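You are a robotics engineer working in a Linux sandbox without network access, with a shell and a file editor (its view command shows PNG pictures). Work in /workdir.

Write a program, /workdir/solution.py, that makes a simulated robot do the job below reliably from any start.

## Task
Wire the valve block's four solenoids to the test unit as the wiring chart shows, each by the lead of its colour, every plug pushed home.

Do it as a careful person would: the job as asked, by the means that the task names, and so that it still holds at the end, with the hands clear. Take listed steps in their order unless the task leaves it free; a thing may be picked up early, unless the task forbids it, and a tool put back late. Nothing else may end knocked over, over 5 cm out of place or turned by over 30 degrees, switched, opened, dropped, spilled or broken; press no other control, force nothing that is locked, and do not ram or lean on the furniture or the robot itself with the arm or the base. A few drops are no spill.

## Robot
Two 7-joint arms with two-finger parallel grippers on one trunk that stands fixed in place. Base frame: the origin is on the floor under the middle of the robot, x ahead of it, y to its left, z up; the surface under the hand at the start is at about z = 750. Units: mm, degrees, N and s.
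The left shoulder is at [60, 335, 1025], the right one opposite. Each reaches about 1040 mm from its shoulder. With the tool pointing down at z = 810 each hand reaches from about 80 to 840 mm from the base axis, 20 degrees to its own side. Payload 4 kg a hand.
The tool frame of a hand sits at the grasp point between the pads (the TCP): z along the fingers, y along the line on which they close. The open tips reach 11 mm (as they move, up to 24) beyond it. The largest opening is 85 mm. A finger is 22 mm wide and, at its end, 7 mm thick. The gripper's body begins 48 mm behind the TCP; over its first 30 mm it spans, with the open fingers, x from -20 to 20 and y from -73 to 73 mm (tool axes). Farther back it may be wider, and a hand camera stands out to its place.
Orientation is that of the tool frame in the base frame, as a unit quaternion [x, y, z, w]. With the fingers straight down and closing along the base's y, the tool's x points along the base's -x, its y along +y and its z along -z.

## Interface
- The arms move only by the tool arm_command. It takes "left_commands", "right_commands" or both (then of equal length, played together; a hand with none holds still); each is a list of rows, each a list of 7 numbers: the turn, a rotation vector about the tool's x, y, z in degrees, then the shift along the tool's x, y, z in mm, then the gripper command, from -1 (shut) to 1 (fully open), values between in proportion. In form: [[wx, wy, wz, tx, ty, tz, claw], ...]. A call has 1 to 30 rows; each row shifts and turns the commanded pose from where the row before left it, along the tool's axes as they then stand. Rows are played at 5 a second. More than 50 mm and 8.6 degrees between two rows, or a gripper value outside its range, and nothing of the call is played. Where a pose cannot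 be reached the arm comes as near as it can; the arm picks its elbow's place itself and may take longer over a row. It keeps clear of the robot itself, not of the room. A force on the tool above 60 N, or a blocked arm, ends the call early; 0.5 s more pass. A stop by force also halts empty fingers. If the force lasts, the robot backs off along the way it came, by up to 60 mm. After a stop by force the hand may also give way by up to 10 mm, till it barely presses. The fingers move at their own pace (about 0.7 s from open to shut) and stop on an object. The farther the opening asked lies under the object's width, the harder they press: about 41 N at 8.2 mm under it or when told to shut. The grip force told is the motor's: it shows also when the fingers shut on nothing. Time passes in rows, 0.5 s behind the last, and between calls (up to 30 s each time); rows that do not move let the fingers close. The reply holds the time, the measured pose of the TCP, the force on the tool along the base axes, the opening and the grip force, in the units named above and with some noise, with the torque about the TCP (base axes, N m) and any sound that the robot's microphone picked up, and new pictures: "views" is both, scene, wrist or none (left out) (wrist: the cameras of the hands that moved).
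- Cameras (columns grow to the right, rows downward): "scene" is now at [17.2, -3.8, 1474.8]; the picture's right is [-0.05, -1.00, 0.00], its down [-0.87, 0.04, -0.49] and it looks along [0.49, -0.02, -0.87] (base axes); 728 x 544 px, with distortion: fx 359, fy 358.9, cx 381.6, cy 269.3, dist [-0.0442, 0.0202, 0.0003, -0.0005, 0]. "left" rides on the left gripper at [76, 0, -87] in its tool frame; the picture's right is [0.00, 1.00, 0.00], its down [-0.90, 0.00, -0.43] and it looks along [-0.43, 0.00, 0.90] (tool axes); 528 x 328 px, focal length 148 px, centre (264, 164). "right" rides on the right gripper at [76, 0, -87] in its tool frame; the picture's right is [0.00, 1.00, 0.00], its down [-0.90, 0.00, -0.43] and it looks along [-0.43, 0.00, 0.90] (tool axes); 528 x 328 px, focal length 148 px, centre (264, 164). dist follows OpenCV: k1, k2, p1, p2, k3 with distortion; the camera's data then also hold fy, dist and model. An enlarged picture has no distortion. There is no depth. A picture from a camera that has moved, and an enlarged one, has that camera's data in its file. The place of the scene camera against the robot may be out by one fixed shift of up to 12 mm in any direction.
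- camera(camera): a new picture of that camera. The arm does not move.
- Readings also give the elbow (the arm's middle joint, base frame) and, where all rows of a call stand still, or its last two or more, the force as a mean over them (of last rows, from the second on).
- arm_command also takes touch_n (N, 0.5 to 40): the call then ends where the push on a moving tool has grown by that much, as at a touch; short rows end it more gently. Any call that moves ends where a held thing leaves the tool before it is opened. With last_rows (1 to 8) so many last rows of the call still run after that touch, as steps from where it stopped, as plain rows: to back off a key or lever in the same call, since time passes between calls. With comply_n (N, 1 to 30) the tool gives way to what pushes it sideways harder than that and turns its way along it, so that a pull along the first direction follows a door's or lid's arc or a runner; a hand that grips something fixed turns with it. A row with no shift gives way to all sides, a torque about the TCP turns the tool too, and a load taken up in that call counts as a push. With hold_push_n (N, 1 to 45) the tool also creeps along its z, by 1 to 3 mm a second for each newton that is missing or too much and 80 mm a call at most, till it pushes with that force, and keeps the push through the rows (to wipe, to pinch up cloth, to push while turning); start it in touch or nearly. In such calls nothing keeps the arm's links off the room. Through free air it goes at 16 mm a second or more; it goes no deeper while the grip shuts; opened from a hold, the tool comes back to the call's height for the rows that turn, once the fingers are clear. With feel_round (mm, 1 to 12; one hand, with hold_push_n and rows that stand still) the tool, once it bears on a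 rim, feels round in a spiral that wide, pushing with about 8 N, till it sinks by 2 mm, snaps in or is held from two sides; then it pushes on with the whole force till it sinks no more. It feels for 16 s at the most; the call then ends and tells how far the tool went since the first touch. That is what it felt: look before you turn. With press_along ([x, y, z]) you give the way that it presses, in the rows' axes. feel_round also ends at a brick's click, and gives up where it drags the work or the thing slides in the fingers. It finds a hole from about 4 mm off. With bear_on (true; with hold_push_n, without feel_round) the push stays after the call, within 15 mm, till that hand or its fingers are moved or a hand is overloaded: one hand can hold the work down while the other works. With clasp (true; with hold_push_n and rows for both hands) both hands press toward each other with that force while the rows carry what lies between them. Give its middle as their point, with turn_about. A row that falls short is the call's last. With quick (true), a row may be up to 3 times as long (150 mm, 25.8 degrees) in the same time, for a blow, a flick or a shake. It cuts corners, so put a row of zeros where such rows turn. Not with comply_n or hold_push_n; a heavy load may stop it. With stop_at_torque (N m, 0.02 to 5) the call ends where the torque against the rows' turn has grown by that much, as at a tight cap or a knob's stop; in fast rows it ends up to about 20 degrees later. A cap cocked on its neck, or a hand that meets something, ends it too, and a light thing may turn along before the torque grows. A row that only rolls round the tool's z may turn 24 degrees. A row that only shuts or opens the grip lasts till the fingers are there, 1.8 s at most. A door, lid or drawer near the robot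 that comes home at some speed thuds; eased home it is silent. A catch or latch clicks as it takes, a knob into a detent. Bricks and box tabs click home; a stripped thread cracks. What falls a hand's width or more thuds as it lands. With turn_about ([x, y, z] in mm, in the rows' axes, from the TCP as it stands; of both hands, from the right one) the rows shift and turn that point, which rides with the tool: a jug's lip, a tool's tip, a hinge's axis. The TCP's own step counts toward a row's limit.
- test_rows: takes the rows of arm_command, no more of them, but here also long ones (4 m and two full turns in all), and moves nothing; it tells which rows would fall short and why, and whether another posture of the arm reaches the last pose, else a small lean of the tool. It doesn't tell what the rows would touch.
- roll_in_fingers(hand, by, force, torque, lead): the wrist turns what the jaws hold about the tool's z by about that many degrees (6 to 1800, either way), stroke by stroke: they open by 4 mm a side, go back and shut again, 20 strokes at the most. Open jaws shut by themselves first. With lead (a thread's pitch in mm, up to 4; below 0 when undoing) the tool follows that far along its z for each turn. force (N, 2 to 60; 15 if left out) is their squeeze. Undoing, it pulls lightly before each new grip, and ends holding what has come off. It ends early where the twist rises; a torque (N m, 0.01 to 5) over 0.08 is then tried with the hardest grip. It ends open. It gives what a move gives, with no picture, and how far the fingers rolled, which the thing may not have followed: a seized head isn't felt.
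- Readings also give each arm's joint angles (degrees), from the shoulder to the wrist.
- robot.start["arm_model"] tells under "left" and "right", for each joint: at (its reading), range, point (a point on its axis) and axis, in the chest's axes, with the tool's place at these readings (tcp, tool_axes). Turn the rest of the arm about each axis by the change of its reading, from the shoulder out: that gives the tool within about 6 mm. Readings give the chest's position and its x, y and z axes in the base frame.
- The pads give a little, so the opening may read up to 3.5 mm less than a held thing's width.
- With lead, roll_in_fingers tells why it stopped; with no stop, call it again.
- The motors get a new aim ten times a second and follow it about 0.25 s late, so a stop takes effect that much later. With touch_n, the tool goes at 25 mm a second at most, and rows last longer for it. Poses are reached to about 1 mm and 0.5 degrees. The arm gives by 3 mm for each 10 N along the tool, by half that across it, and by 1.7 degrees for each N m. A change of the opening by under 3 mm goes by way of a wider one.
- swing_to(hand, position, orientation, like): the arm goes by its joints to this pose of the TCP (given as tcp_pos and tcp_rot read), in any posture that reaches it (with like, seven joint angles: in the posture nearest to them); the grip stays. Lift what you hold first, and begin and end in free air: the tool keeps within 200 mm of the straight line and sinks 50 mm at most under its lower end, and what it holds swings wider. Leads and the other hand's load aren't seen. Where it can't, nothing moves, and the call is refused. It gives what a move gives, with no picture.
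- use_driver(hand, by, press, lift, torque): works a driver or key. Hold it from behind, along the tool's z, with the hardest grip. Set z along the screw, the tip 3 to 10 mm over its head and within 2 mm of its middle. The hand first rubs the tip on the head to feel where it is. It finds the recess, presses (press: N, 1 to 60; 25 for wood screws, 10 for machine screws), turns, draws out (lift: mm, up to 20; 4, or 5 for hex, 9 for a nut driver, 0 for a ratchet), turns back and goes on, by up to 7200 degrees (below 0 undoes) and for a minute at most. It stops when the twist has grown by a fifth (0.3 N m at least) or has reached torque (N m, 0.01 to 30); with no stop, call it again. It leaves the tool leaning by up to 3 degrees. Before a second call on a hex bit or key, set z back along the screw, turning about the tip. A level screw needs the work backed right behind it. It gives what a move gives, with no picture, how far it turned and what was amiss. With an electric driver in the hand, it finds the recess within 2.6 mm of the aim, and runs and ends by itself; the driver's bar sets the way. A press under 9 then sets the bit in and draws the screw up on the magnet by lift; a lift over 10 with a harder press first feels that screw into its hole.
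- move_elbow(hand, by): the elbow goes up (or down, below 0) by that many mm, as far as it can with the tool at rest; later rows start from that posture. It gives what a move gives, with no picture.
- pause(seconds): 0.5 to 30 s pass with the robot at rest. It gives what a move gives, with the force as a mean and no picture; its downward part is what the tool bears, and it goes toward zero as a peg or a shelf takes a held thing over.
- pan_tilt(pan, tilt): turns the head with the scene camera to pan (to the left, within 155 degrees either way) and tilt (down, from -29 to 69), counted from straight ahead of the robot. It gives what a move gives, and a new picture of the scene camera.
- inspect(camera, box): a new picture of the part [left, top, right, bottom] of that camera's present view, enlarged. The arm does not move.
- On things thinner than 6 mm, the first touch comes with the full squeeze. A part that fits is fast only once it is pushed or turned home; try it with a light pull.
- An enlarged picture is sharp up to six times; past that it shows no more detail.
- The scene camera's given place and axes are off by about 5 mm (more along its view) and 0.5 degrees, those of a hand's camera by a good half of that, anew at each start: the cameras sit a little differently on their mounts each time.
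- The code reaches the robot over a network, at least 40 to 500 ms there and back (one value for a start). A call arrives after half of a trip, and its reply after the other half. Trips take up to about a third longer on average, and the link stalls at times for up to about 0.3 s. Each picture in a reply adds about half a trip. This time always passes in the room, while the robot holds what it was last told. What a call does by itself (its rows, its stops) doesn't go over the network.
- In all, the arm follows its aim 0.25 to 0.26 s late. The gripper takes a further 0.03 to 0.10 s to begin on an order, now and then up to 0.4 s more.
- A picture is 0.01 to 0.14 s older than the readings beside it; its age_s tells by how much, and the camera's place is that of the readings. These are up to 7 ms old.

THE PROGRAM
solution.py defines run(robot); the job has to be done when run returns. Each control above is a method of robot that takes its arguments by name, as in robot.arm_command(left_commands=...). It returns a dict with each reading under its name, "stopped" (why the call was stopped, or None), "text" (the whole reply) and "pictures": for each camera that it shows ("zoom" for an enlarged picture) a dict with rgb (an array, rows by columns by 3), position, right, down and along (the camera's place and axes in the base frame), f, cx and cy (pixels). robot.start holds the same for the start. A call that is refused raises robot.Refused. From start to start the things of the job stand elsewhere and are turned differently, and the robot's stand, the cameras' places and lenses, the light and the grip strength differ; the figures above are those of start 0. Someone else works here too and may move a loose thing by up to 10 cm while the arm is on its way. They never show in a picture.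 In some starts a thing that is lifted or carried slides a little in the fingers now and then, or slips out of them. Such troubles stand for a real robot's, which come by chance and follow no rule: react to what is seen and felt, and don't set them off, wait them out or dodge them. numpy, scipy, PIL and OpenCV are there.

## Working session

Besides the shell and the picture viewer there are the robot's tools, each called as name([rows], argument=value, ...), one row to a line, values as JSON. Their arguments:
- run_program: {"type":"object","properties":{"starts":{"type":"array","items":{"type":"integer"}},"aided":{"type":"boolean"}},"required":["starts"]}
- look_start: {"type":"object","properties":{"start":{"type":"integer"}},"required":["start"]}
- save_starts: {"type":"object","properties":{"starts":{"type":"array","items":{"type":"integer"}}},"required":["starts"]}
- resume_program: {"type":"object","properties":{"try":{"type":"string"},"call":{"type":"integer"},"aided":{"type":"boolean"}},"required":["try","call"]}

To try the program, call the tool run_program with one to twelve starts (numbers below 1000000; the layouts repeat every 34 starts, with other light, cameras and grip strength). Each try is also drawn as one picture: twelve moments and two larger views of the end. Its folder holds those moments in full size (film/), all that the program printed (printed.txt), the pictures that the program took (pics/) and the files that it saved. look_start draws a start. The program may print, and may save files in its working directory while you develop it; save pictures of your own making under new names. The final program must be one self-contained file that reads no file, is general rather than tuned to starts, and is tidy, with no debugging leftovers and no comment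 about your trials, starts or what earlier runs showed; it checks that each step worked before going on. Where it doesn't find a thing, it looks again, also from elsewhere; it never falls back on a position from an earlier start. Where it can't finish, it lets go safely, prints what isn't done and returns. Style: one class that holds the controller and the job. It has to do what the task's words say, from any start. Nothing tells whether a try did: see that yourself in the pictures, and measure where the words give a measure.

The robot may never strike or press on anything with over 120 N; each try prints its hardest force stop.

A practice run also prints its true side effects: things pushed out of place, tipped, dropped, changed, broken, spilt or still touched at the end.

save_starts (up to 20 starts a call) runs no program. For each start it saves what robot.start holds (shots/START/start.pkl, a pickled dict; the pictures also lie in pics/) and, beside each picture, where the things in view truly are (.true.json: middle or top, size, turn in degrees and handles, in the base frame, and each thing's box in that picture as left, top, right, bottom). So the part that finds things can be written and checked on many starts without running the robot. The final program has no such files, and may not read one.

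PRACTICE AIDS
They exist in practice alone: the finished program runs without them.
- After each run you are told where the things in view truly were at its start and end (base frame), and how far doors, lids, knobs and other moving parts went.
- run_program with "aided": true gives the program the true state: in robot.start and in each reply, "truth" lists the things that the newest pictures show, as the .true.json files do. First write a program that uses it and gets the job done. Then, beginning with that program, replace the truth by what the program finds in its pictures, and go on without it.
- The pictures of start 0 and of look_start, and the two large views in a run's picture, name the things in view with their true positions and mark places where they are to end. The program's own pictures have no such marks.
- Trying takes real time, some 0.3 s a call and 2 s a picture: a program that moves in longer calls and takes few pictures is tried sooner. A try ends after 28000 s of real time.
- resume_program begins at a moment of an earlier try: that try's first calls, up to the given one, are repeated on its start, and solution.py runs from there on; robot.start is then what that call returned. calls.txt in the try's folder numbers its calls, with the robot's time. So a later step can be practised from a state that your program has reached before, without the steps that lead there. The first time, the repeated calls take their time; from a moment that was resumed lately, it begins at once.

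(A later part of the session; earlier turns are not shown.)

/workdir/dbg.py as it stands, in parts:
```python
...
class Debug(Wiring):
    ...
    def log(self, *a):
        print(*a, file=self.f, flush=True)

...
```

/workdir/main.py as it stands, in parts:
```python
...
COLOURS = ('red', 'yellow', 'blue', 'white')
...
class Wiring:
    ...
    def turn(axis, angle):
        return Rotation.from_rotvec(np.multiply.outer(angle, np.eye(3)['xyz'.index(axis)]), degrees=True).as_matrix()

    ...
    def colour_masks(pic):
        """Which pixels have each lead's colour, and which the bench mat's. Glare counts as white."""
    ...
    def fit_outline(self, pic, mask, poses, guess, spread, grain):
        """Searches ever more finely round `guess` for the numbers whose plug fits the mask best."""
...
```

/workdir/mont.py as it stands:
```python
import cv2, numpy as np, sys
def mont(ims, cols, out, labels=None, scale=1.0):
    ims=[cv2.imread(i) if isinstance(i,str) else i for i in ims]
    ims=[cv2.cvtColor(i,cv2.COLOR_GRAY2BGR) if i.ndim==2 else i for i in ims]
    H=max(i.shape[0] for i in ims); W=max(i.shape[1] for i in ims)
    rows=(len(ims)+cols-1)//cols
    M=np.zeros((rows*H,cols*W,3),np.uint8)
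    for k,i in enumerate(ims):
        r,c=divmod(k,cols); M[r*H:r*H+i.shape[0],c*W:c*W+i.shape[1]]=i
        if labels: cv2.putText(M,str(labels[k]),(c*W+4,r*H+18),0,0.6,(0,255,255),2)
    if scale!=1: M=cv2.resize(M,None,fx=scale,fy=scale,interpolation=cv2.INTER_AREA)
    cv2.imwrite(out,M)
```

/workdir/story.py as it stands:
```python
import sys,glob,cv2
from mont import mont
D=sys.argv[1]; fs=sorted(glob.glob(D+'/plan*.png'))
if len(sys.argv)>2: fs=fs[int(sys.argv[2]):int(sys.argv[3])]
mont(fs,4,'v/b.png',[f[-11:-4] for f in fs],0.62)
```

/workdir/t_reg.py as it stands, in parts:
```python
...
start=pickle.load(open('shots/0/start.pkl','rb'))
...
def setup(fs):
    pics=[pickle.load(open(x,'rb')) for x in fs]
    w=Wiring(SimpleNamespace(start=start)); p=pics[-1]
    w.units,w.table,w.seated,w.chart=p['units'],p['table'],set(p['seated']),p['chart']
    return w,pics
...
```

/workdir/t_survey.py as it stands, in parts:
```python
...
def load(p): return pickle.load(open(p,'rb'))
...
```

run_program(starts=[82,86,87,78,68,74,81,85], aided=true)

```text
start 82: the program ran to its end; ended at 464 s after 256 calls; force stops 0; side effects: none; picture: runs/018_start82/film.png
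truly, at the start (base frame, mm): red lead middle [329.0, -65.0, 754.0]; red plug middle [382.0, 160.0, 758.0], turned -30.0 degrees; red plug middle [349.0, -306.0, 758.0], turned -180.0 degrees; yellow lead middle [343.0, 67.0, 753.0]; yellow plug middle [301.0, 294.0, 758.0], turned -6.0 degrees; yellow plug middle [411.0, -158.0, 758.0], turned -180.0 degrees; blue lead middle [430.0, 36.0, 753.0]; blue plug middle [399.0, 282.0, 758.0], turned 7.0 degrees; blue plug middle [460.0, -210.0, 758.0], turned -173.0 degrees; white lead middle [570.0, -87.0, 753.0]; white plug middle [530.0, 158.0, 758.0], turned 9.0 degrees; white plug middle [610.0, -332.0, 758.0], turned -171.0 degrees
truly, at the end (base frame, mm): red lead middle [483.0, -8.0, 768.0]; red plug middle [572.0, 162.0, 792.0], turned -90.0 degrees; red plug middle [572.0, -186.0, 792.0], turned -89.0 degrees; yellow lead middle [497.0, -84.0, 773.0]; yellow plug middle [572.0, 114.0, 792.0], turned -88.0 degrees; yellow plug middle [572.0, -281.0, 792.0], turned -92.0 degrees; blue lead middle [455.0, -11.0, 767.0]; blue plug middle [572.0, 66.0, 792.0], turned -90.0 degrees; blue plug middle [572.0, -137.0, 792.0], turned -91.0 degrees; white lead middle [515.0, -75.0, 766.0]; white plug middle [572.0, 18.0, 793.0], turned -90.0 degrees; white plug middle [572.0, -234.0, 792.0], turned -90.0 degrees; splined hub middle [420.0, -540.0, 774.0], turned -90.0 degrees; pinion washer middle [425.0, 470.0, 762.0], turned -90.0 degrees; pinion washer middle [425.0, 530.0, 762.0], turned -90.0 degrees; lugged steel plate middle [446.0, -665.0, 812.0], turned -90.0 degrees
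seated 8 elbow 1288.2 aside-w0E aside-w1E b1 y1 r1 w1 y0 w0@22 r0 b0

start 86: the program ran to its end; ended at 561 s after 256 calls; force stops 0; side effects: none; picture: runs/018_start86/film.png
truly, at the start (base frame, mm): red lead middle [317.0, 69.0, 753.0]; red plug middle [358.0, 314.0, 758.0], turned -10.0 degrees; red plug middle [276.0, -176.0, 758.0], turned 170.0 degrees; yellow lead middle [421.0, 71.0, 753.0]; yellow plug middle [414.0, 318.0, 758.0], turned 2.0 degrees; yellow plug middle [428.0, -177.0, 758.0], turned -178.0 degrees; blue lead middle [487.0, -138.0, 754.0]; blue plug middle [471.0, 107.0, 758.0], turned 2.0 degrees; blue plug middle [511.0, -384.0, 758.0], turned -176.0 degrees; white lead middle [461.0, -70.0, 754.0]; white plug middle [456.0, 173.0, 758.0], turned -11.0 degrees; white plug middle [482.0, -316.0, 758.0], turned -175.0 degrees; wiring chart middle [766.0, -25.0, 883.0], turned -85.0 degrees; planet pinion middle [500.0, 400.0, 760.0], turned -90.0 degrees; apply piston middle [495.0, -523.0, 757.0], turned -90.0 degrees; needle bearing middle [435.0, 410.0, 760.0], turned -90.0 degrees
truly, at the end (base frame, mm): red lead middle [427.0, -7.0, 778.0]; red plug middle [522.0, 162.0, 793.0], turned -90.0 degrees; red plug middle [522.0, -186.0, 793.0], turned -91.0 degrees; yellow lead middle [448.0, -82.0, 779.0]; yellow plug middle [522.0, 114.0, 792.0], turned -89.0 degrees; yellow plug middle [522.0, -281.0, 792.0], turned -92.0 degrees; blue lead middle [403.0, -56.0, 768.0]; blue plug middle [522.0, 66.0, 792.0], turned -88.0 degrees; blue plug middle [522.0, -138.0, 792.0], turned -89.0 degrees; white lead middle [408.0, -90.0, 768.0]; white plug middle [521.0, 18.0, 793.0], turned -90.0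 degrees; white plug middle [522.0, -233.0, 792.0], turned -92.0 degrees; lugged steel plate middle [396.0, -665.0, 812.0], turned -90.0 degrees; splined hub middle [370.0, -540.0, 774.0], turned -90.0 degrees; lugged steel plate middle [436.0, -665.0, 812.0], turned -90.0 degrees; pinion washer middle [375.0, 470.0, 762.0], turned -90.0 degrees
seated 8 elbow 1312.2 aside-b0E aside-y1 w1 b0 y1 aside-b1E y0 b1 w0 r1 r0

start 87: the program ran to its end; ended at 482 s after 249 calls; force stops 0; side effects: none; picture: runs/018_start87/film.png
truly, at the start (base frame, mm): red lead middle [415.0, -177.0, 753.0]; red plug middle [411.0, 71.0, 758.0], turned 1.0 degrees; red plug middle [419.0, -425.0, 758.0], turned -179.0 degrees; yellow lead middle [331.0, 18.0, 754.0]; yellow plug middle [306.0, 264.0, 758.0], turned 6.0 degrees; yellow plug middle [353.0, -228.0, 758.0], turned -174.0 degrees; blue lead middle [298.0, 7.0, 753.0]; blue plug middle [348.0, 247.0, 758.0], turned -5.0 degrees; blue plug middle [296.0, -238.0, 758.0], turned -171.0 degrees; white lead middle [484.0, 14.0, 753.0]; white plug middle [459.0, 260.0, 758.0], turned 6.0 degrees; white plug middle [508.0, -233.0, 758.0], turned -174.0 degrees; apply piston middle [495.0, -523.0, 757.0], turned -90.0 degrees; splined hub middle [370.0, -540.0, 774.0], turned -90.0 degrees; wiring chart middle [778.0, -88.0, 883.0], turned -91.0 degrees; lugged steel plate middle [476.0, -665.0, 812.0], turned -90.0 degrees
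truly, at the end (base frame, mm): red lead middle [430.0, -14.0, 768.0]; red plug middle [522.0, 162.0, 793.0], turned -89.0 degrees; red plug middle [522.0, -186.0, 792.0], turned -90.0 degrees; yellow lead middle [449.0, -81.0, 776.0]; yellow plug middle [522.0, 114.0, 793.0], turned -89.0 degrees; yellow plug middle [522.0, -281.0, 792.0], turned -93.0 degrees; blue lead middle [400.0, -27.0, 770.0]; blue plug middle [522.0, 66.0, 793.0], turned -90.0 degrees; blue plug middle [522.0, -138.0, 792.0], turned -90.0 degrees; white lead middle [421.0, -73.0, 769.0]; white plug middle [522.0, 19.0, 792.0], turned -91.0 degrees; white plug middle [522.0, -233.0, 792.0], turned -91.0 degrees; lugged steel plate middle [396.0, -665.0, 812.0], turned -90.0 degrees; splined hub middle [370.0, -540.0, 774.0], turned -90.0 degrees; lugged steel plate middle [436.0, -665.0, 812.0], turned -90.0 degrees; pinion washer middle [375.0, 470.0, 762.0], turned -90.0 degrees
seated 8 elbow 1316.8 aside-w1E aside-r0 y1 w1 w0 r0 r1 y0 b1 b0

start 78: the program ran to its end; ended at 482 s after 247 calls; force stops 0; side effects: none; picture: runs/018_start78/film.png
truly, at the start (base frame, mm): red lead middle [368.0, 22.0, 753.0]; red plug middle [344.0, 269.0, 758.0], turned 6.0 degrees; red plug middle [392.0, -224.0, 758.0], turned -174.0 degrees; yellow lead middle [474.0, -47.0, 754.0]; yellow plug middle [430.0, 194.0, 758.0], turned 5.0 degrees; yellow plug middle [496.0, -288.0, 758.0], turned 176.0 degrees; blue lead middle [449.0, 25.0, 754.0]; blue plug middle [479.0, 269.0, 758.0], turned -8.0 degrees; blue plug middle [443.0, -222.0, 758.0], turned 177.0 degrees; white lead middle [514.0, -26.0, 753.0]; white plug middle [532.0, 221.0, 758.0], turned -5.0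 degrees; white plug middle [473.0, -270.0, 758.0], turned 168.0 degrees; apply piston middle [545.0, -573.0, 757.0], turned -90.0 degrees; splined hub middle [420.0, -590.0, 774.0], turned -90.0 degrees; lugged steel plate middle [526.0, -715.0, 812.0], turned -90.0 degrees; lugged steel plate middle [486.0, -715.0, 812.0], turned -90.0 degrees
truly, at the end (base frame, mm): red lead middle [479.0, -57.0, 770.0]; red plug middle [572.0, 112.0, 792.0], turned -90.0 degrees; red plug middle [572.0, -235.0, 792.0], turned -92.0 degrees; yellow lead middle [497.0, -128.0, 777.0]; yellow plug middle [572.0, 63.0, 792.0], turned -88.0 degrees; yellow plug middle [572.0, -331.0, 792.0], turned -93.0 degrees; blue lead middle [466.0, -98.0, 768.0]; blue plug middle [572.0, 16.0, 792.0], turned -91.0 degrees; blue plug middle [572.0, -188.0, 792.0], turned -89.0 degrees; white lead middle [467.0, -128.0, 765.0]; white plug middle [572.0, -32.0, 791.0], turned -91.0 degrees; white plug middle [572.0, -283.0, 792.0], turned -91.0 degrees; pinion washer middle [425.0, 480.0, 762.0], turned -90.0 degrees; splined hub middle [420.0, -590.0, 774.0], turned -90.0 degrees; pin cap middle [370.0, 480.0, 755.0], turned -90.0 degrees; pinion washer middle [425.0, 420.0, 762.0], turned -90.0 degrees
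seated 8 elbow 1294.6 b1 draw-y1 aside-y1E w1 b0@30 r1 w0@22 y1 y0 r0

start 68: the program ran to its end; ended at 480 s after 260 calls; force stops 0; side effects: none; picture: runs/018_start68/film.png
truly, at the start (base frame, mm): red lead middle [328.0, 11.0, 753.0]; red plug middle [368.0, 255.0, 758.0], turned -10.0 degrees; red plug middle [285.0, -232.0, 758.0], turned 175.0 degrees; yellow lead middle [289.0, -21.0, 754.0]; yellow plug middle [238.0, 221.0, 758.0], turned 14.0 degrees; yellow plug middle [350.0, -261.0, 758.0], turned -168.0 degrees; blue lead middle [516.0, 46.0, 753.0]; blue plug middle [540.0, 293.0, 758.0], turned -3.0 degrees; blue plug middle [474.0, -197.0, 758.0], turned 177.0 degrees; white lead middle [484.0, 62.0, 754.0]; white plug middle [464.0, 309.0, 758.0], turned 7.0 degrees; white plug middle [514.0, -184.0, 758.0], turned -172.0 degrees; planet pinion middle [500.0, 400.0, 760.0], turned -90.0 degrees; needle bearing middle [435.0, 410.0, 760.0], turned -90.0 degrees; pinion washer middle [375.0, 410.0, 762.0], turned -90.0 degrees; planet pinion middle [500.0, 470.0, 760.0], turned -90.0 degrees
truly, at the end (base frame, mm): red lead middle [427.0, -7.0, 778.0]; red plug middle [522.0, 162.0, 792.0], turned -89.0 degrees; red plug middle [522.0, -186.0, 793.0], turned -90.0 degrees; yellow lead middle [448.0, -82.0, 782.0]; yellow plug middle [522.0, 114.0, 792.0], turned -90.0 degrees; yellow plug middle [522.0, -281.0, 792.0], turned -91.0 degrees; blue lead middle [403.0, -16.0, 767.0]; blue plug middle [522.0, 66.0, 792.0], turned -90.0 degrees; blue plug middle [522.0, -138.0, 792.0], turned -91.0 degrees; white lead middle [406.0, -99.0, 768.0]; white plug middle [521.0, 18.0, 793.0], turned -90.0 degrees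; white plug middle [522.0, -234.0, 792.0], turned -90.0 degrees; lugged steel plate middle [396.0, -665.0, 812.0], turned -90.0 degrees; splined hub middle [370.0, -540.0, 774.0], turned -90.0 degrees; lugged steel plate middle [436.0, -665.0, 812.0], turned -90.0 degrees; pinion washer middle [375.0, 470.0, 762.0], turned -90.0 degrees
seated 8 elbow 1277.5 aside-b0E aside-w1E b1 w1 w0 b0 y1 y0 r0 r1

start 74: the program ran to its end; ended at 1210 s after 569 calls; force stops 0; side effects: none; picture: runs/018_start74/film.png
truly, at the start (base frame, mm): red lead middle [452.0, -71.0, 753.0]; red plug middle [524.0, 168.0, 758.0], turned -8.0 degrees; red plug middle [385.0, -310.0, 758.0], turned 173.0 degrees; yellow lead middle [306.0, 80.0, 753.0]; yellow plug middle [332.0, 327.0, 758.0], turned -6.0 degrees; yellow plug middle [281.0, -166.0, 758.0], turned 174.0 degrees; blue lead middle [478.0, -39.0, 754.0]; blue plug middle [409.0, 198.0, 758.0], turned 18.0 degrees; blue plug middle [516.0, -280.0, 758.0], turned -168.0 degrees; white lead middle [508.0, 56.0, 753.0]; white plug middle [499.0, 303.0, 758.0], turned 2.0 degrees; white plug middle [519.0, -191.0, 758.0], turned -178.0 degrees; apply piston middle [495.0, -423.0, 757.0], turned -90.0 degrees; splined hub middle [370.0, -440.0, 774.0], turned -90.0 degrees; pinion washer middle [375.0, 510.0, 762.0], turned -90.0 degrees; needle bearing middle [435.0, 510.0, 760.0], turned -90.0 degrees
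truly, at the end (base frame, mm): red lead middle [428.0, 92.0, 769.0]; red plug middle [522.0, 262.0, 792.0], turned -90.0 degrees; red plug middle [522.0, -86.0, 792.0], turned -91.0 degrees; yellow lead middle [452.0, 18.0, 772.0]; yellow plug middle [522.0, 214.0, 792.0], turned -89.0 degrees; yellow plug middle [522.0, -182.0, 792.0], turned -90.0 degrees; blue lead middle [416.0, 89.0, 766.0]; blue plug middle [522.0, 166.0, 792.0], turned -91.0 degrees; blue plug middle [522.0, -38.0, 793.0], turned -90.0 degrees; white lead middle [412.0, 13.0, 768.0]; white plug middle [522.0, 118.0, 792.0], turned -91.0 degrees; white plug middle [522.0, -133.0, 792.0], turned -91.0 degrees; lugged steel plate middle [396.0, -565.0, 812.0], turned -90.0 degrees; lugged steel plate middle [436.0, -565.0, 812.0], turned -90.0 degrees; lugged steel plate middle [476.0, -565.0, 812.0], turned -90.0 degrees; lugged steel plate middle [516.0, -565.0, 812.0], turned -90.0 degrees
seated 8 elbow 1301.7 aside-r0E LOST aside-w0E aside-w1E b0 r0 draw-r1 aside-b1 r1 !pick(30) y0 w1 !insert aside-w0E b1 !insert aside-y1E w0 y1 b1 !insert w1 b1 !insert aside-b1 b1 !insert draw-r1 r1 aside-b1 b1

start 81: the program ran to its end; ended at 471 s after 272 calls; force stops 0; side effects: none; picture: runs/018_start81/film.png
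truly, at the start (base frame, mm): red lead middle [295.0, -84.0, 753.0]; red plug middle [310.0, 164.0, 758.0], turned -3.0 degrees; red plug middle [280.0, -332.0, 758.0], turned 177.0 degrees; yellow lead middle [452.0, 4.0, 754.0]; yellow plug middle [423.0, 244.0, 758.0], turned -5.0 degrees; yellow plug middle [501.0, -237.0, 758.0], turned -171.0 degrees; blue lead middle [455.0, -149.0, 754.0]; blue plug middle [509.0, 77.0, 758.0], turned -37.0 degrees; blue plug middle [457.0, -394.0, 758.0], turned 179.0 degrees; white lead middle [415.0, -64.0, 753.0]; white plug middle [468.0, 174.0, 758.0], turned -20.0 degrees; white plug middle [375.0, -307.0, 758.0], turned 169.0 degrees; apply piston middle [495.0, -523.0, 757.0], turned -90.0 degrees; splined hub middle [370.0, -540.0, 774.0], turned -90.0 degrees; wiring chart middle [767.0, -6.0, 883.0], turned -93.0 degrees
truly, at the end (base frame, mm): red lead middle [427.0, -7.0, 777.0]; red plug middle [522.0, 162.0, 792.0], turned -89.0 degrees; red plug middle [522.0, -186.0, 793.0], turned -90.0 degrees; yellow lead middle [452.0, -82.0, 771.0]; yellow plug middle [521.0, 114.0, 793.0], turned -89.0 degrees; yellow plug middle [522.0, -281.0, 792.0], turned -92.0 degrees; blue lead middle [404.0, -53.0, 768.0]; blue plug middle [522.0, 66.0, 792.0], turned -90.0 degrees; blue plug middle [522.0, -138.0, 791.0], turned -90.0 degrees; white lead middle [407.0, -92.0, 769.0]; white plug middle [522.0, 18.0, 792.0], turned -90.0 degrees; white plug middle [522.0, -234.0, 792.0], turned -91.0 degrees; lugged steel plate middle [396.0, -665.0, 812.0], turned -90.0 degrees; splined hub middle [370.0, -540.0, 774.0], turned -90.0 degrees; lugged steel plate middle [436.0, -665.0, 812.0], turned -90.0 degrees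; pinion washer middle [375.0, 470.0, 762.0], turned -90.0 degrees
seated 8 elbow 1310.4 aside-y1E LOST aside-b0E y1 b0 b1 w1 y0 w0 r0 r1

start 85: the program ran to its end; ended at 482 s after 246 calls; force stops 0; side effects: none; picture: runs/018_start85/film.png
truly, at the start (base frame, mm): red lead middle [273.0, -114.0, 753.0]; red plug middle [281.0, 134.0, 758.0], turned -2.0 degrees; red plug middle [265.0, -361.0, 758.0], turned 178.0 degrees; yellow lead middle [340.0, 3.0, 753.0]; yellow plug middle [309.0, 249.0, 758.0], turned 7.0 degrees; yellow plug middle [370.0, -244.0, 758.0], turned -174.0 degrees; blue lead middle [376.0, -95.0, 753.0]; blue plug middle [374.0, 153.0, 758.0], turned 0.0 degrees; blue plug middle [378.0, -343.0, 758.0], turned 180.0 degrees; white lead middle [427.0, -72.0, 753.0]; white plug middle [423.0, 176.0, 758.0], turned 1.0 degrees; white plug middle [430.0, -320.0, 758.0], turned -179.0 degrees; apply piston middle [495.0, -573.0, 757.0], turned -90.0 degrees; planet pinion middle [500.0, 350.0, 760.0], turned -90.0 degrees; splined hub middle [370.0, -590.0, 774.0], turned -90.0 degrees; needle bearing middle [435.0, 360.0, 760.0], turned -90.0 degrees
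truly, at the end (base frame, mm): red lead middle [428.0, -56.0, 773.0]; red plug middle [522.0, 112.0, 792.0], turned -89.0 degrees; red plug middle [522.0, -235.0, 792.0], turned -91.0 degrees; yellow lead middle [450.0, -133.0, 776.0]; yellow plug middle [522.0, 64.0, 793.0], turned -89.0 degrees; yellow plug middle [522.0, -331.0, 792.0], turned -91.0 degrees; blue lead middle [401.0, -73.0, 770.0]; blue plug middle [522.0, 16.0, 792.0], turned -90.0 degrees; blue plug middle [522.0, -188.0, 792.0], turned -90.0 degrees; white lead middle [409.0, -143.0, 766.0]; white plug middle [522.0, -32.0, 792.0], turned -90.0 degrees; white plug middle [522.0, -284.0, 792.0], turned -90.0 degrees; pinion washer middle [375.0, 480.0, 762.0], turned -90.0 degrees; needle bearing middle [435.0, 480.0, 760.0], turned -90.0 degrees; splined hub middle [370.0, -590.0, 774.0], turned -90.0 degrees; planet carrier middle [445.0, 615.0, 786.0], turned -90.0 degrees
seated 8 elbow 1300.9 aside-y1 aside-r1E w1 y1 y0 w0 r1 r0 b0 b1
```

```bash
cd /workdir && python story.py runs/018_start74 && grep -E "UNITS|INHAND|INSERT|PICK|SPOT|PULL|ASIDE|SURVEY" runs/018_start74/log.txt | cut -c1-230
```

```text
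UNITS [([533.35, 189.24, 790.99], 0.13), ([534.48, -110.39, 792.33], -0.11)] {'left': [-0.77, -0.07, -2.59, 0.17, -0.13, -0.09], 'right': [-0.96, -1.19, -2.08, -0.04, 0.13, -0.05], 'scene': [6.86, 4.96, -2.7, -0.17, 0.24, 0.02]}
SURVEY #27 plan015 red L510 [522, 167, 84] [386, -311, -95] | yellow L510 [330, 325, 86] [281, -168, -95] | blue L510 [407, 196, 108] [517, -282, -78] | white L510 [496, 302, 91] [520, -192, -90] out []
ASIDE
SPOT [362. 157. 119.]
PICK left red 0 [521.8 166.7  84. ] (-90.0, 22.0, 5.0, 9.3, 36.0)
SURVEY #43 plan018 red L505 [365, 162, 111] [384, -315, -108] | yellow L510 [330, 325, 86] [281, -168, -95] | blue L510 [407, 199, 97] [517, -281, -74] | white L510 [497, 302, 91] [520, -192, -90] out []
ASIDE
SPOT [427. 312. 108.]
PICK left white 0 [496.6 302.3  91.1] (-90.0, 14.0, 5.0, 9.3, 36.0)
SURVEY #58 plan021 red L505 [365, 162, 111] [384, -315, -108] | yellow L510 [330, 325, 85] [281, -168, -95] | blue L510 [407, 199, 97] [517, -280, -75] | white L510 [425, 312, 108] [520, -173, -84] out []
ASIDE
SPOT [ 390. -173. -120.]
PICK right white 1 [ 520.2 -172.7  -84. ] (90.0, 14.0, 5.0, 9.3, 36.0)
SURVEY #76 plan024 red L505 [365, 162, 111] [384, -315, -109] | yellow L510 [330, 325, 86] [281, -168, -95] | blue L510 [406, 199, 97] [517, -280, -74] | white L510 [427, 306, 106] [390, -173, -119] out []
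PICK left blue 0 [406.5 199.2  97.5] (0.0, 14.0, 2.0, 2.0, 30.0)
INHAND carried [-2.1  0.  21. ] true-belief(plug axes) [ 0.6 -0.  -0.6] tilt 90 yaw -89.0 size [18.0, 16.0, 46.0]
INSERT True off [2.1 0.9 1.6]
SURVEY #95 plan028 red L505 [367, 177, 125] [389, -301, -103] | yellow L510 [330, 326, 86] [281, -168, -95] | blue L525 - [511, -262, -69] | white L510 [427, 306, 106] [389, -173, -116] out [-1]
PICK left red 0 [367.1 177.3 124.6] (0.0, 14.0, 2.0, 2.0, 30.0)
INHAND carried [-2.2  0.  20.7] true-belief(plug axes) [-0.4 -0.4 -0.5] tilt 90 yaw -89.0 size [18.0, 16.0, 46.0]
INSERT True off [3.3 0.9 1.8]
SURVEY #116 plan032 red L545 - - | yellow L510 [330, 325, 86] [281, -168, -95] | blue L530 - [504, -244, -67] | white L510 [427, 306, 107] [388, -173, -113] out [-2, -1]
PULL red 1 ('right', 0, [417.0, -66.0, -91.0], [0.0, 140.0, 0.0])
SURVEY #132 plan035 red L525 - [418, -42, -86] | yellow L510 [330, 325, 85] [282, -168, -95] | blue L525 - [471, -112, -67] | white L500 [424, 313, 113] [366, -41, -162] out [-2, 0]
ASIDE
SPOT [ 391. -142.  -89.]
PICK right blue 1 [ 470.9 -112.4  -66.8] (0.0, 14.0, 2.0, 2.0, 30.0)
SURVEY #147 plan038 red L525 - [383, -66, -82] | yellow L510 [330, 325, 85] [281, -168, -95] | blue L525 - [394, -145, -93] | white L500 [423, 314, 120] [328, -73, -159] out [-2, -1]
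PICK right red 1 [382.8 -65.7 -82.2] (0.0, 14.0, 2.0, 2.0, 30.0)
PICK FAILED
SURVEY #152 plan041 red L530 - [383, -66, -83] | yellow L510 [330, 325, 85] [281, -168, -95] | blue L525 - [394, -145, -93] | white L505 [423, 314, 120] [327, -74, -160] out [-2, -1]
PICK left yellow 0 [330.  325.3  85. ] (0.0, 14.0, 2.0, 2.0, 30.0)
INHAND carried [-1.5  0.  20.8] true-belief(plug axes) [ 0.  -0.3 -0.5] tilt 94 yaw -90.0 size [18.0, 16.0, 46.0]
INSERT True off [2.1 0.7 1.1]
SURVEY #178 plan045 red L530 - [383, -66, -82] | yellow L530 - [282, -164, -94] | blue L525 - [394, -145, -93] | white L500 [423, 314, 120] [328, -73, -160] out [-2, -1, -1]
PICK right white 1 [ 328.1  -73.  -159.8] (0.0, 14.0, 2.0, 2.0, 30.0)
INHAND carried [-2.  -0.  24.6] true-belief(plug axes) [-0.8  0.3  2.6] tilt 80 yaw -90.0 size [18.0, 16.0, 46.0]
INSERT False off [-12.   -0.6   4.6]
SPOT [ 328.  -93. -142.]
SURVEY #219 plan049 red L525 - [382, -66, -84] | yellow L530 - [283, -152, -95] | blue L530 - [394, -145, -94] | white L515 [445, 320, 59] [330, -95, -147] out [-2, -1, -1]
ASIDE
SPOT [405. 340.  77.]
PICK left white 0 [445.  319.7  59.2] (90.0, -14.0, -5.0, 9.3, 36.0)
SURVEY #235 plan052 red L525 - [382, -66, -84] | yellow L530 - [283, -152, -95] | blue L530 - [395, -145, -95] | white L515 [403, 339, 72] [330, -96, -148] out [-2, -1, -1]
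PICK right blue 1 [ 394.8 -145.3  -95.2] (0.0, 14.0, 2.0, 2.0, 30.0)
INHAND carried [-2.5 -0.  21.3] true-belief(plug axes) [-0.6  0.1  2.5] tilt 78 yaw -91.0 size [18.0, 16.0, 46.0]
INSERT False off [-13.5   7.6   7.2]
SPOT [ 395. -145.  -81.]
SURVEY #275 plan056 red L530 - [383, -92, -59] | yellow L525 - [286, -152, -102] | blue L530 - [397, -147, -86] | white L510 [404, 348, 78] [305, -138, -106] out [-1, -1, -1]
ASIDE
SPOT [ 256.  -72. -121.]
PICK left yellow 1 [ 285.5 -151.9 -101.8] (90.0, 22.0, 5.0, 9.3, 36.0)
SURVEY #293 plan059 red L530 - [383, -92, -65] | yellow L525 - [253, -77, -106] | blue L530 - [397, -146, -86] | white L510 [404, 349, 77] [305, -138, -106] out [-1, -1, -1]
PICK left white 0 [403.6 349.1  77.4] (0.0, 14.0, 2.0, 2.0, 30.0)
INHAND carried [-1.6 -0.  20.5] true-belief(plug axes) [-0.  -0.5 -0.1] tilt 90 yaw -90.0 size [18.0, 16.0, 46.0]
INSERT True off [1.9 0.8 1.5]
SURVEY #318 plan063 red L530 - [383, -99, -71] | yellow L525 - [238, -119, -93] | blue L525 - [400, -153, -79] | white L520 - [302, -154, -113] out [-1, -1, -2, -1]
PICK right yellow 1 [ 238.2 -118.6  -93.4] (0.0, 14.0, 2.0, 2.0, 30.0)
INHAND carried [-1.7 -0.  20.8] true-belief(plug axes) [-1.4  0.2 -0.3] tilt 93 yaw -91.0 size [18.0, 16.0, 46.0]
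INSERT True off [2.3 0.6 0.3]
SURVEY #339 plan067 red L530 - [383, -101, -71] | yellow L535 - - | blue L525 - [401, -155, -77] | white L525 - [302, -156, -113] out [-1, -2, -2, -1, -1]
PICK right blue 1 [ 401.2 -155.1  -76.5] (0.0, 14.0, 2.0, 2.0, 30.0)
INHAND carried [-1.9 -0.  20.5] true-belief(plug axes) [-0.7  0.1  2.9] tilt 77 yaw -91.0 size [18.0, 16.0, 46.0]
INSERT False off [-17.1   1.    2.6]
SPOT [ 401. -155.  -74.]
SURVEY #374 plan071 red L530 - [380, -113, -67] | yellow L535 - - | blue L530 - [406, -163, -67] | white L525 - [298, -171, -110] out [-1, -2, -1, -1, -1]
PICK right white 1 [ 297.6 -171.3 -109.7] (0.0, 14.0, 2.0, 2.0, 30.0)
INHAND carried [-2.2 -0.  20.3] true-belief(plug axes) [-0.3  0.  -0.5] tilt 90 yaw -91.0 size [18.0, 16.0, 46.0]
INSERT True off [1.6 0.8 0.7]
SURVEY #399 plan075 red L535 - [382, -138, -71] | yellow L535 - - | blue L525 - [403, -192, -65] | white L540 - - out [-1, -2, -2, -1, -1, -1]
PICK right blue 1 [ 402.9 -192.5  -65.5] (0.0, 14.0, 2.0, 2.0, 30.0)
INHAND carried [-1.5  0.  20.6] true-belief(plug axes) [-1.7 -0.1  2.9] tilt 76 yaw -90.0 size [18.0, 16.0, 46.0]
INSERT False off [-16.1   0.3   3.3]
SPOT [ 393. -202.  -83.]
SURVEY #439 plan079 red L530 - [380, -140, -65] | yellow L535 - - | blue L530 - [395, -206, -86] | white L540 - - out [-1, -2, -2, -1, -1, -1]
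ASIDE
SPOT [ 385. -206.  -88.]
PICK right blue 1 [ 395.1 -205.6  -85.6] (0.0, 14.0, 2.0, 2.0, 30.0)
SURVEY #454 plan082 red L530 - [381, -139, -72] | yellow L535 - - | blue L530 - [386, -207, -94] | white L540 - - out [-1, -2, -2, -1, -1, -1]
PICK right blue 1 [ 386.4 -207.   -93.6] (0.0, 14.0, 2.0, 2.0, 30.0)
INHAND carried [-2.  -0.  20.4] true-belief(plug axes) [-1.1 -0.5  2.2] tilt 77 yaw -91.0 size [18.0, 16.0, 46.0]
INSERT False off [-17.    0.7   3.6]
SPOT [ 386. -207.  -88.]
SURVEY #488 plan086 red L530 - [380, -139, -68] | yellow L535 - - | blue L530 - [389, -210, -94] | white L540 - - out [-1, -2, -2, -1, -1, -1]
PULL red 1 ('right', 0, [373.0, -81.0, -90.0], [-20.0, 35.0, 0.0])
SURVEY #507 plan089 red L530 - [352, -109, -90] | yellow L535 - - | blue L530 - [393, -210, -85] | white L540 - - out [-1, -2, -2, -1, -1, -1]
PICK right red 1 [ 352.5 -109.3  -89.6] (0.0, 14.0, 2.0, 2.0, 30.0)
INHAND carried [-2.1 -0.  21.3] true-belief(plug axes) [-0.4 -0.7  0.4] tilt 90 yaw -90.0 size [18.0, 16.0, 46.0]
INSERT True off [1.9 0.6 0.6]
SURVEY #528 plan093 red L545 - - | yellow L535 - - | blue L530 - [394, -230, -83] | white L540 - - out [-1, -2, -2, -2, -1, -1, -1]
ASIDE
SPOT [ 384. -220. -100.]
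PICK right blue 1 [ 394.  -229.5  -82.5] (0.0, 14.0, 2.0, 2.0, 30.0)
SURVEY #544 plan096 red L545 - - | yellow L535 - - | blue L530 - [385, -223, -98] | white L540 - - out [-1, -2, -2, -2, -1, -1, -1]
PICK right blue 1 [ 384.6 -223.   -97.9] (0.0, 14.0, 2.0, 2.0, 30.0)
INHAND carried [-1.8 -0.  21. ] true-belief(plug axes) [ 0.1  0.1 -0.5] tilt 90 yaw -90.0 size [18.0, 16.0, 46.0]
INSERT True off [1.  0.8 0.4]
SURVEY #569 plan100 red L545 - - | yellow L535 - - | blue L535 - - | white L540 - - out [-1, -2, -2, -2, -1, -1, -1, -1]
```

View /workdir/v/b.png

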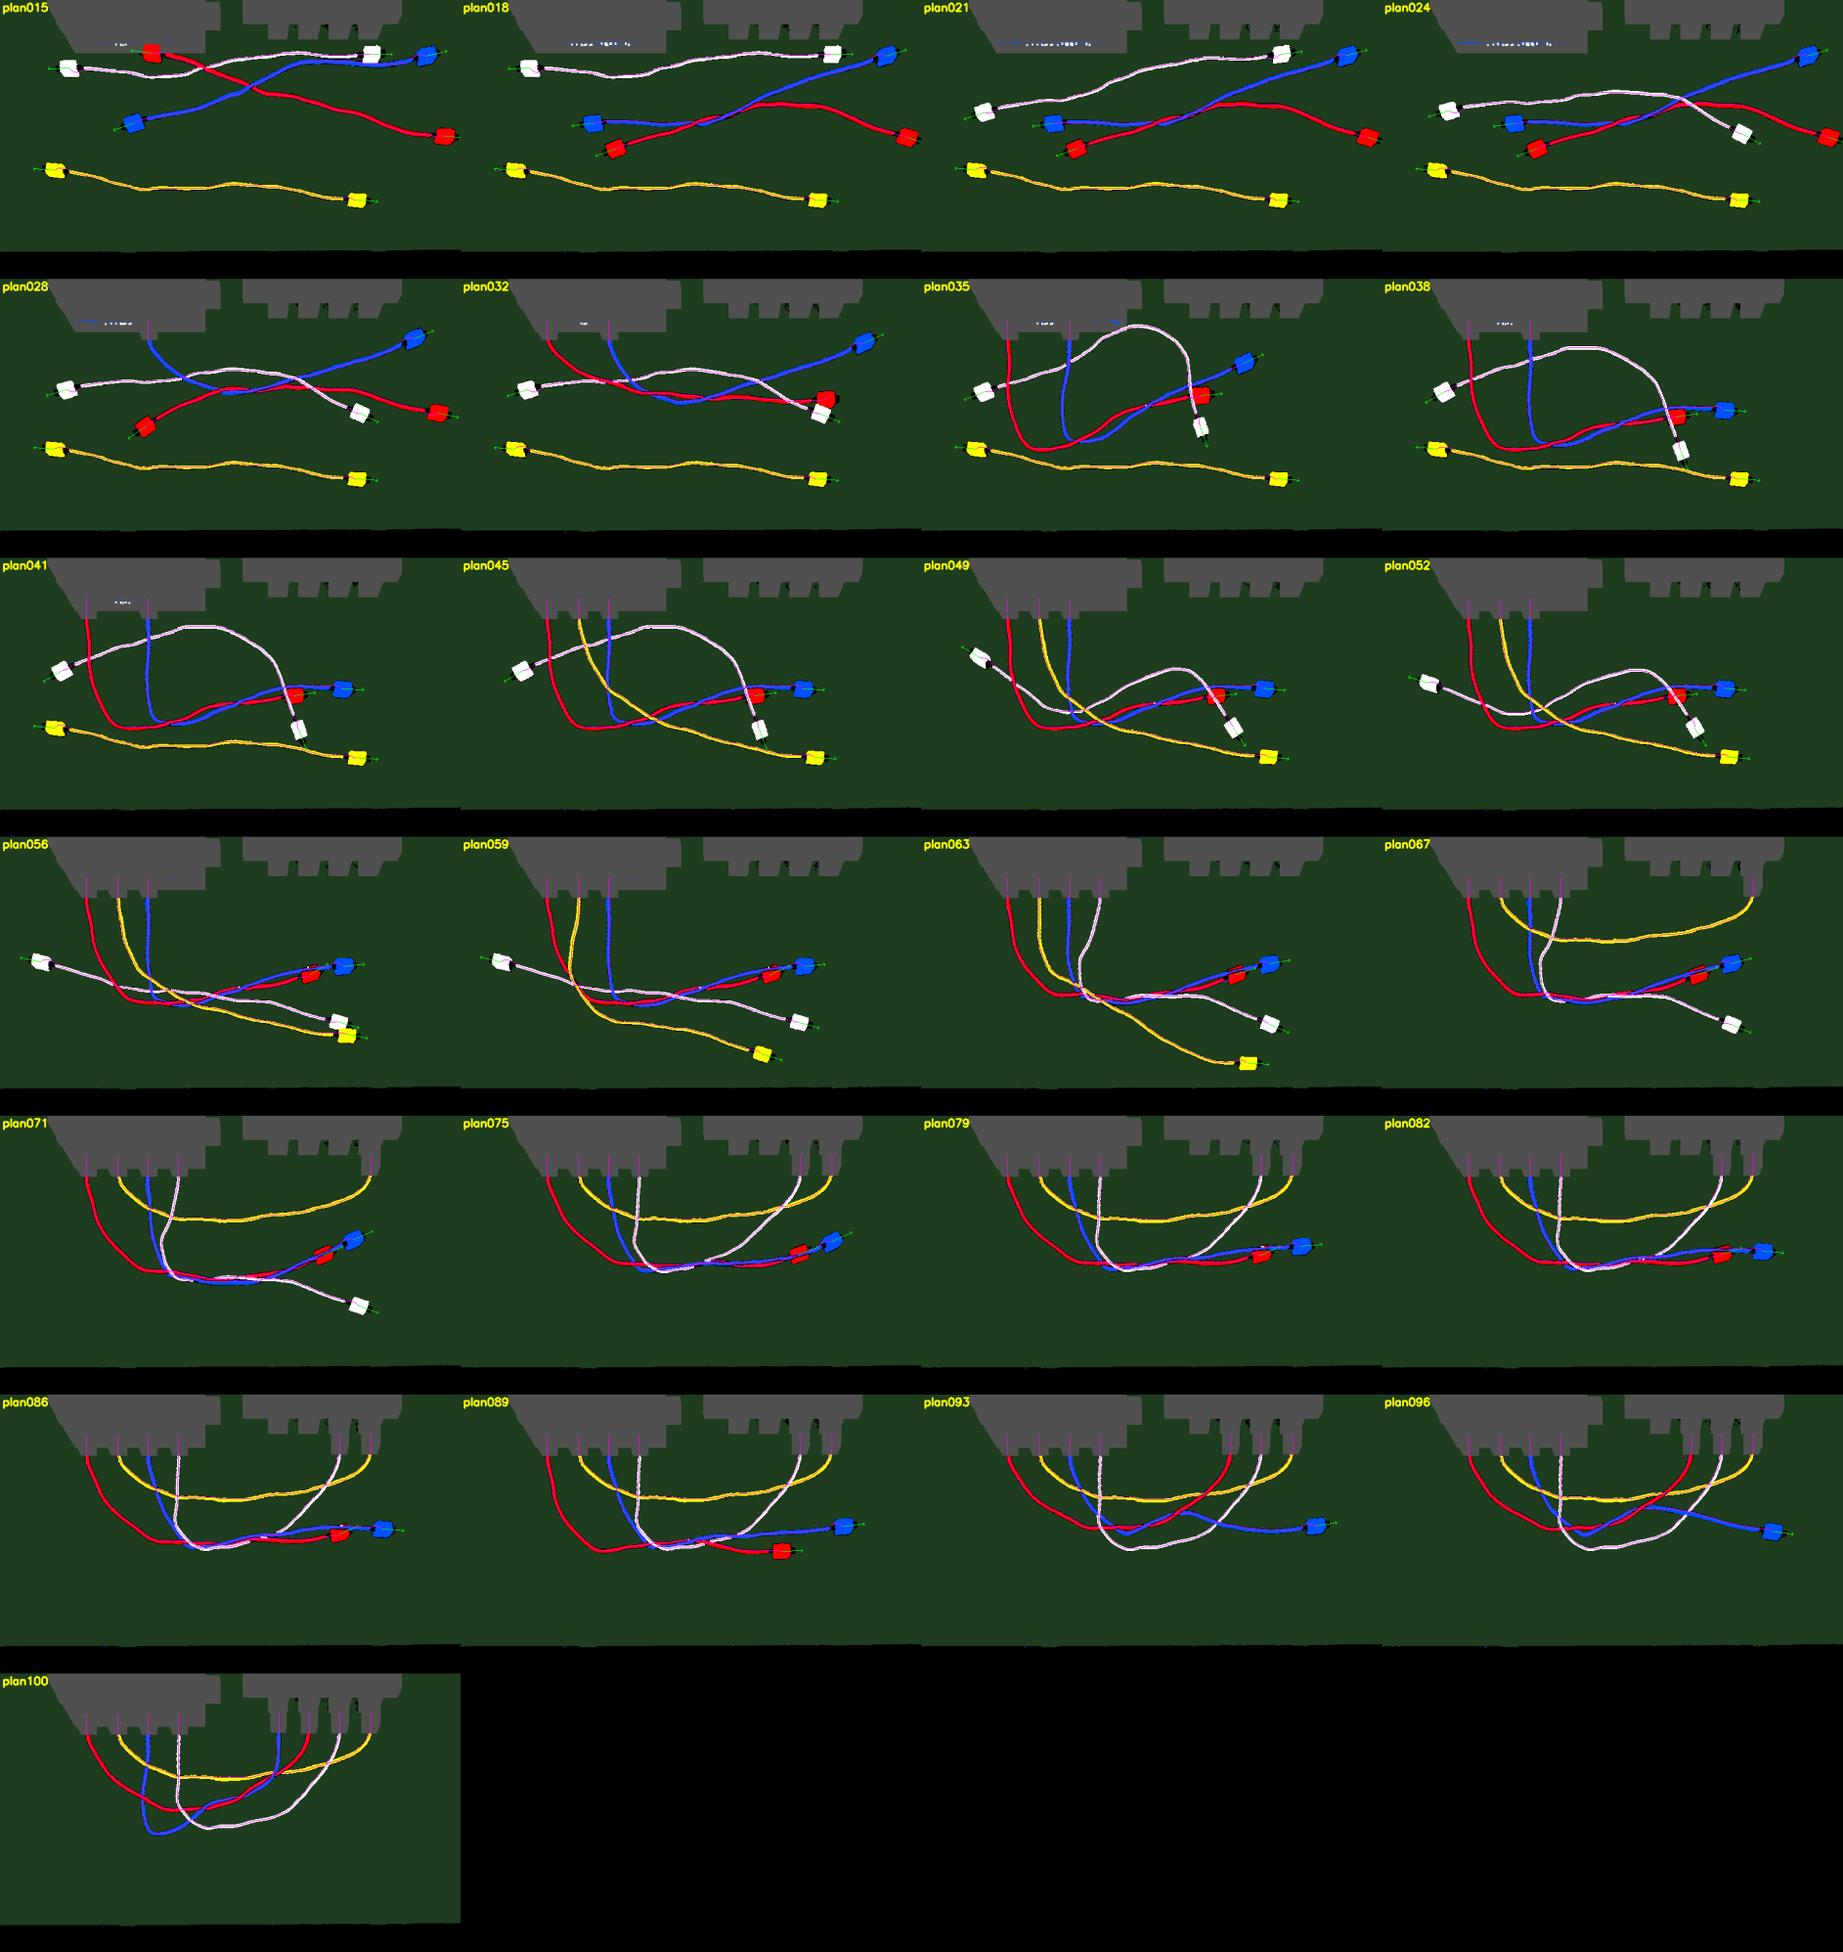

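```bash
cd /workdir && cat mont.py; grep -h INHAND runs/01[1-8]*/log.txt | awk '{for(i=1;i<=NF;i++) if($i=="tilt") print $(i+1)}' | sort -n | uniq -c | tr '\n' ';'; python - <<'EOF'
import glob,pickle,cv2
from mont import mont
fs=sorted(glob.glob('runs/018_start74/*carried.pkl'))+sorted(glob.glob('runs/018_start8[15]/*carried.pkl'))[:11]
ims=[];L=[]
for f in fs:
    p=pickle.load(open(f,'rb')); ims.append(cv2.resize(p['rgb'][...,::-1],(400,int(400*p['rgb'].shape[0]/p['rgb'].shape[1])))); L.append(f[14:22])
print(p['rgb'].shape,p['f'])
mont(ims,6,'v/b.png',L,0.78)
EOF
```

```text
import cv2, numpy as np, sys
def mont(ims, cols, out, labels=None, scale=1.0):
    ims=[cv2.imread(i) if isinstance(i,str) else i for i in ims]
    ims=[cv2.cvtColor(i,cv2.COLOR_GRAY2BGR) if i.ndim==2 else i for i in ims]
    H=max(i.shape[0] for i in ims); W=max(i.shape[1] for i in ims)
    rows=(len(ims)+cols-1)//cols
    M=np.zeros((rows*H,cols*W,3),np.uint8)
    for k,i in enumerate(ims):
        r,c=divmod(k,cols); M[r*H:r*H+i.shape[0],c*W:c*W+i.shape[1]]=i
        if labels: cv2.putText(M,str(labels[k]),(c*W+4,r*H+18),0,0.6,(0,255,255),2)
    if scale!=1: M=cv2.resize(M,None,fx=scale,fy=scale,interpolation=cv2.INTER_AREA)
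    cv2.imwrite(out,M)
      1 76;      2 77;      1 78;      1 79;      1 80;      1 86;      4 87;      2 88;     12 89;    260 90;     38 91;      6 92;     13 93;      5 94;      7 95;      1 96;      4 97;      1 103;      1 106;(328, 528, 3) 745.0
```

View /workdir/v/b.png

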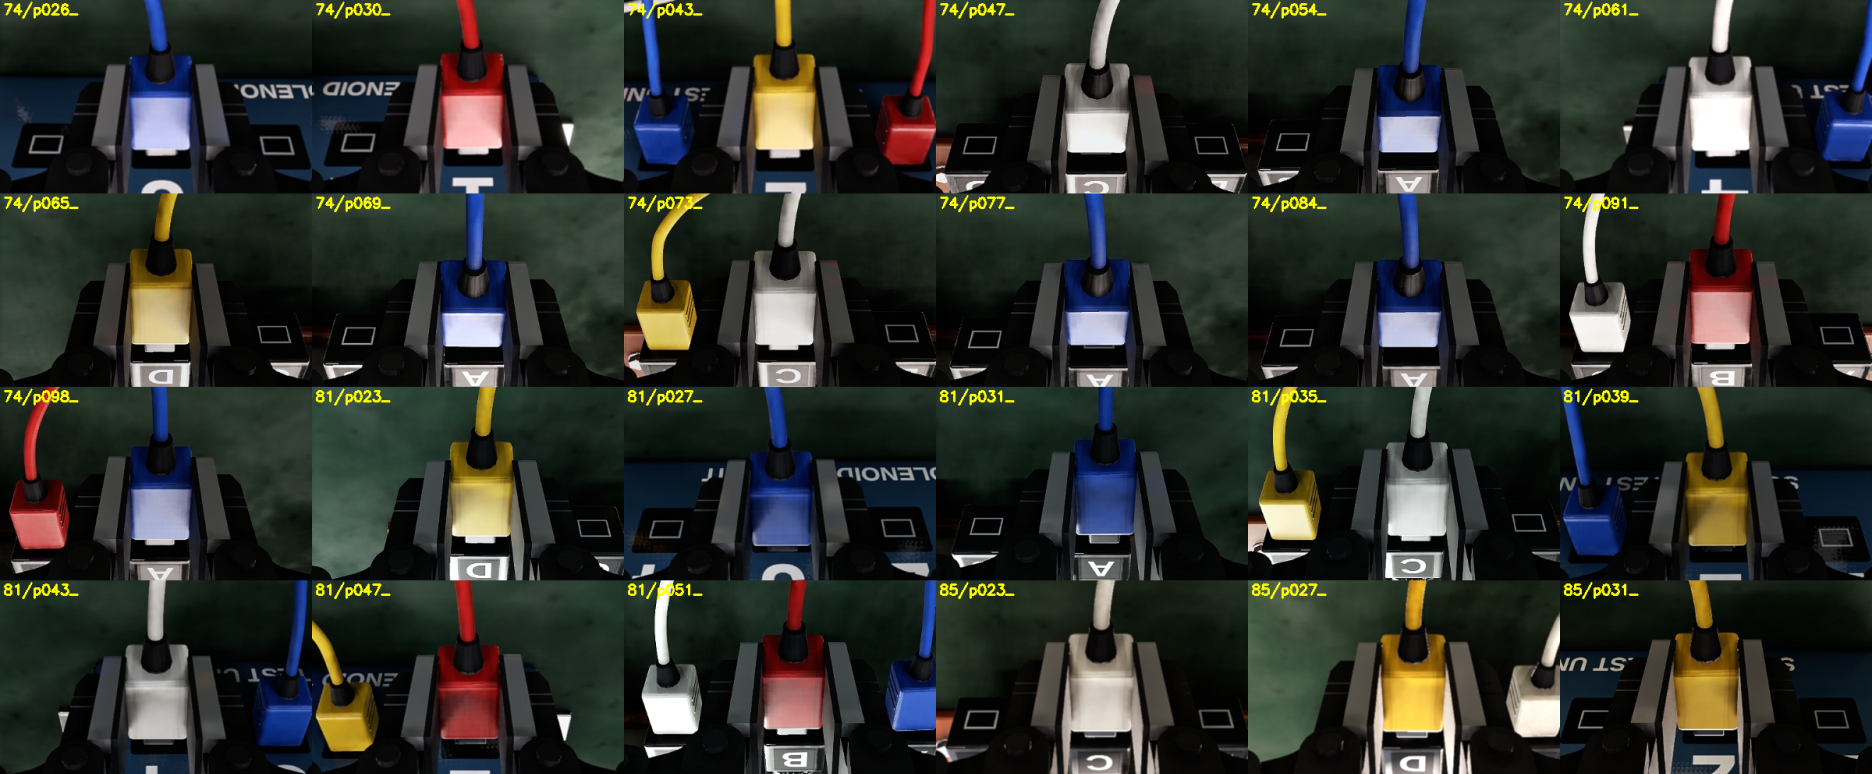

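```bash
cd /workdir && cat > t_inhand.py <<'EOF'
from t_reg import *
def cases(pattern):
    A=[]
    for D in sorted(sum((glob.glob(p) for p in pattern.split(',')),[])):
        if D.endswith('012_start51'): continue
        T=open(D+'/log.txt').read()
        for m in re.finditer(r'pic (\w+_(left|right)_carried)\nINHAND carried \[([^]]*)\] true-belief\(plug axes\) \[([^]]*)\] tilt (\d+)',T):
            p=re.findall(r'PICK \w+ (\w+) (\d)',T[:m.start()])[-1]
            A.append((f'{D}/{m[1]}.pkl',m[2],p[0],int(p[1]),np.array(m[3].split(),float),np.array(m[4].split(),float),int(m[5])))
    return A
def est(a):
    f,hand,c,u,h0,d,tilt=a
    w,(pic,)=setup([f]); place,axes=pic['pose'][hand]; frame=w.units[u][1]; middle=place+axes@h0
    masks=w.colour_masks(pic)
    def poses(t): return middle+t[:,:1]*frame[:,0]+t[:,1:2]*frame[:,2], frame@w.turn('y',t[:,2])
    g,s=max((w.fit_outline(pic,m,poses,(0,0,0),(5,5,15),0.4) for m in (masks[c],masks[c]|masks['white'])),key=lambda f:f[1])
    return np.r_[g,s,d[0],d[2],90-tilt]
if __name__=='__main__':
    A=cases(sys.argv[1])
    with Pool(2) as P: R=np.array(P.map(est,A))
    E=R[:,:3]-R[:,4:]
    for c in COLOURS:
        k=np.array([a[2]==c for a in A]); print(c,k.sum(),'med',np.median(E[k],0).round(1),'p5',np.percentile(E[k],5,0).round(1),'p95',np.percentile(E[k],95,0).round(1),'score',np.percentile(R[k,3],(0,5,50)).round(2))
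    for a,r in zip(A,R):
        if abs(r[6])>6: print(a[0][5:21],a[2],r.round(1))
EOF
OMP_NUM_THREADS=1 timeout 550 python t_inhand.py 'runs/01[1-8]*'
```

```text
Traceback (most recent call last):
  File "/workdir/t_inhand.py", line 19, in <module>
    A=cases(sys.argv[1])
  File "/workdir/t_inhand.py", line 6, in cases
    T=open(D+'/log.txt').read()
      ~~~~^^^^^^^^^^^^^^
FileNotFoundError: [Errno 2] No such file or directory: 'runs/015_start82/log.txt'
```

```bash
cd /workdir && OMP_NUM_THREADS=1 timeout 570 python t_inhand.py 'runs/01[1-48]*'
```

```text
red 88 med [-2.1  2.3 11.8] p5 [-7.  -3.1  5.3] p95 [ 7.1  5.8 24.7] score [0.28 0.33 0.43]
yellow 87 med [ 2.4 -1.8  6.9] p5 [-1.4 -3.6  4.1] p95 [ 8.1  2.3 27.5] score [0.26 0.31 0.45]
blue 90 med [3.3 0.  7.3] p5 [ -5.4  -4.  -22.2] p95 [ 8.1  7.6 27.9] score [0.24 0.3  0.42]
white 87 med [ 6.8  0.7 22.1] p5 [ -0.6  -1.9 -10.2] p95 [ 8.7  6.1 24.7] score [0.2  0.23 0.36]
011_start0/p043_ yellow [ 4.6 -1.5 23.1  0.3 -0.7 -1.5 -7. ]
012_start50/p023 white [  0.2   3.8  21.5   0.4   1.3  -2.8 -16. ]
012_start50/p031 red [  1.4  -2.2  21.8   0.6  -0.7  -4.4 -13. ]
012_start53/p032 yellow [ 4.4 -0.7 21.5  0.6 -0.2 -0.6 -7. ]
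014_start78/p035 yellow [-1.8  3.6 15.   0.4 -0.4  1.8 11. ]
014_start80/p030 red [ 0.1  3.  19.2  0.4 -0.5 -1.1 -7. ]
018_start74/p047 white [ 6.2 -3.6  4.7  0.5 -0.8  2.6 10. ]
018_start74/p054 blue [-3.6 -8.2 18.3  0.4 -0.6  2.5 12. ]
018_start74/p069 blue [ 0.2  2.3 15.4  0.5 -0.7  2.9 13. ]
018_start74/p077 blue [-6.   7.3 20.1  0.5 -1.7  2.9 14. ]
018_start74/p084 blue [-3.9  5.7 18.3  0.5 -1.1  2.2 13. ]
018_start78/p039 white [-1.9  5.7 22.9  0.4  0.3 -0.3 -7. ]
```

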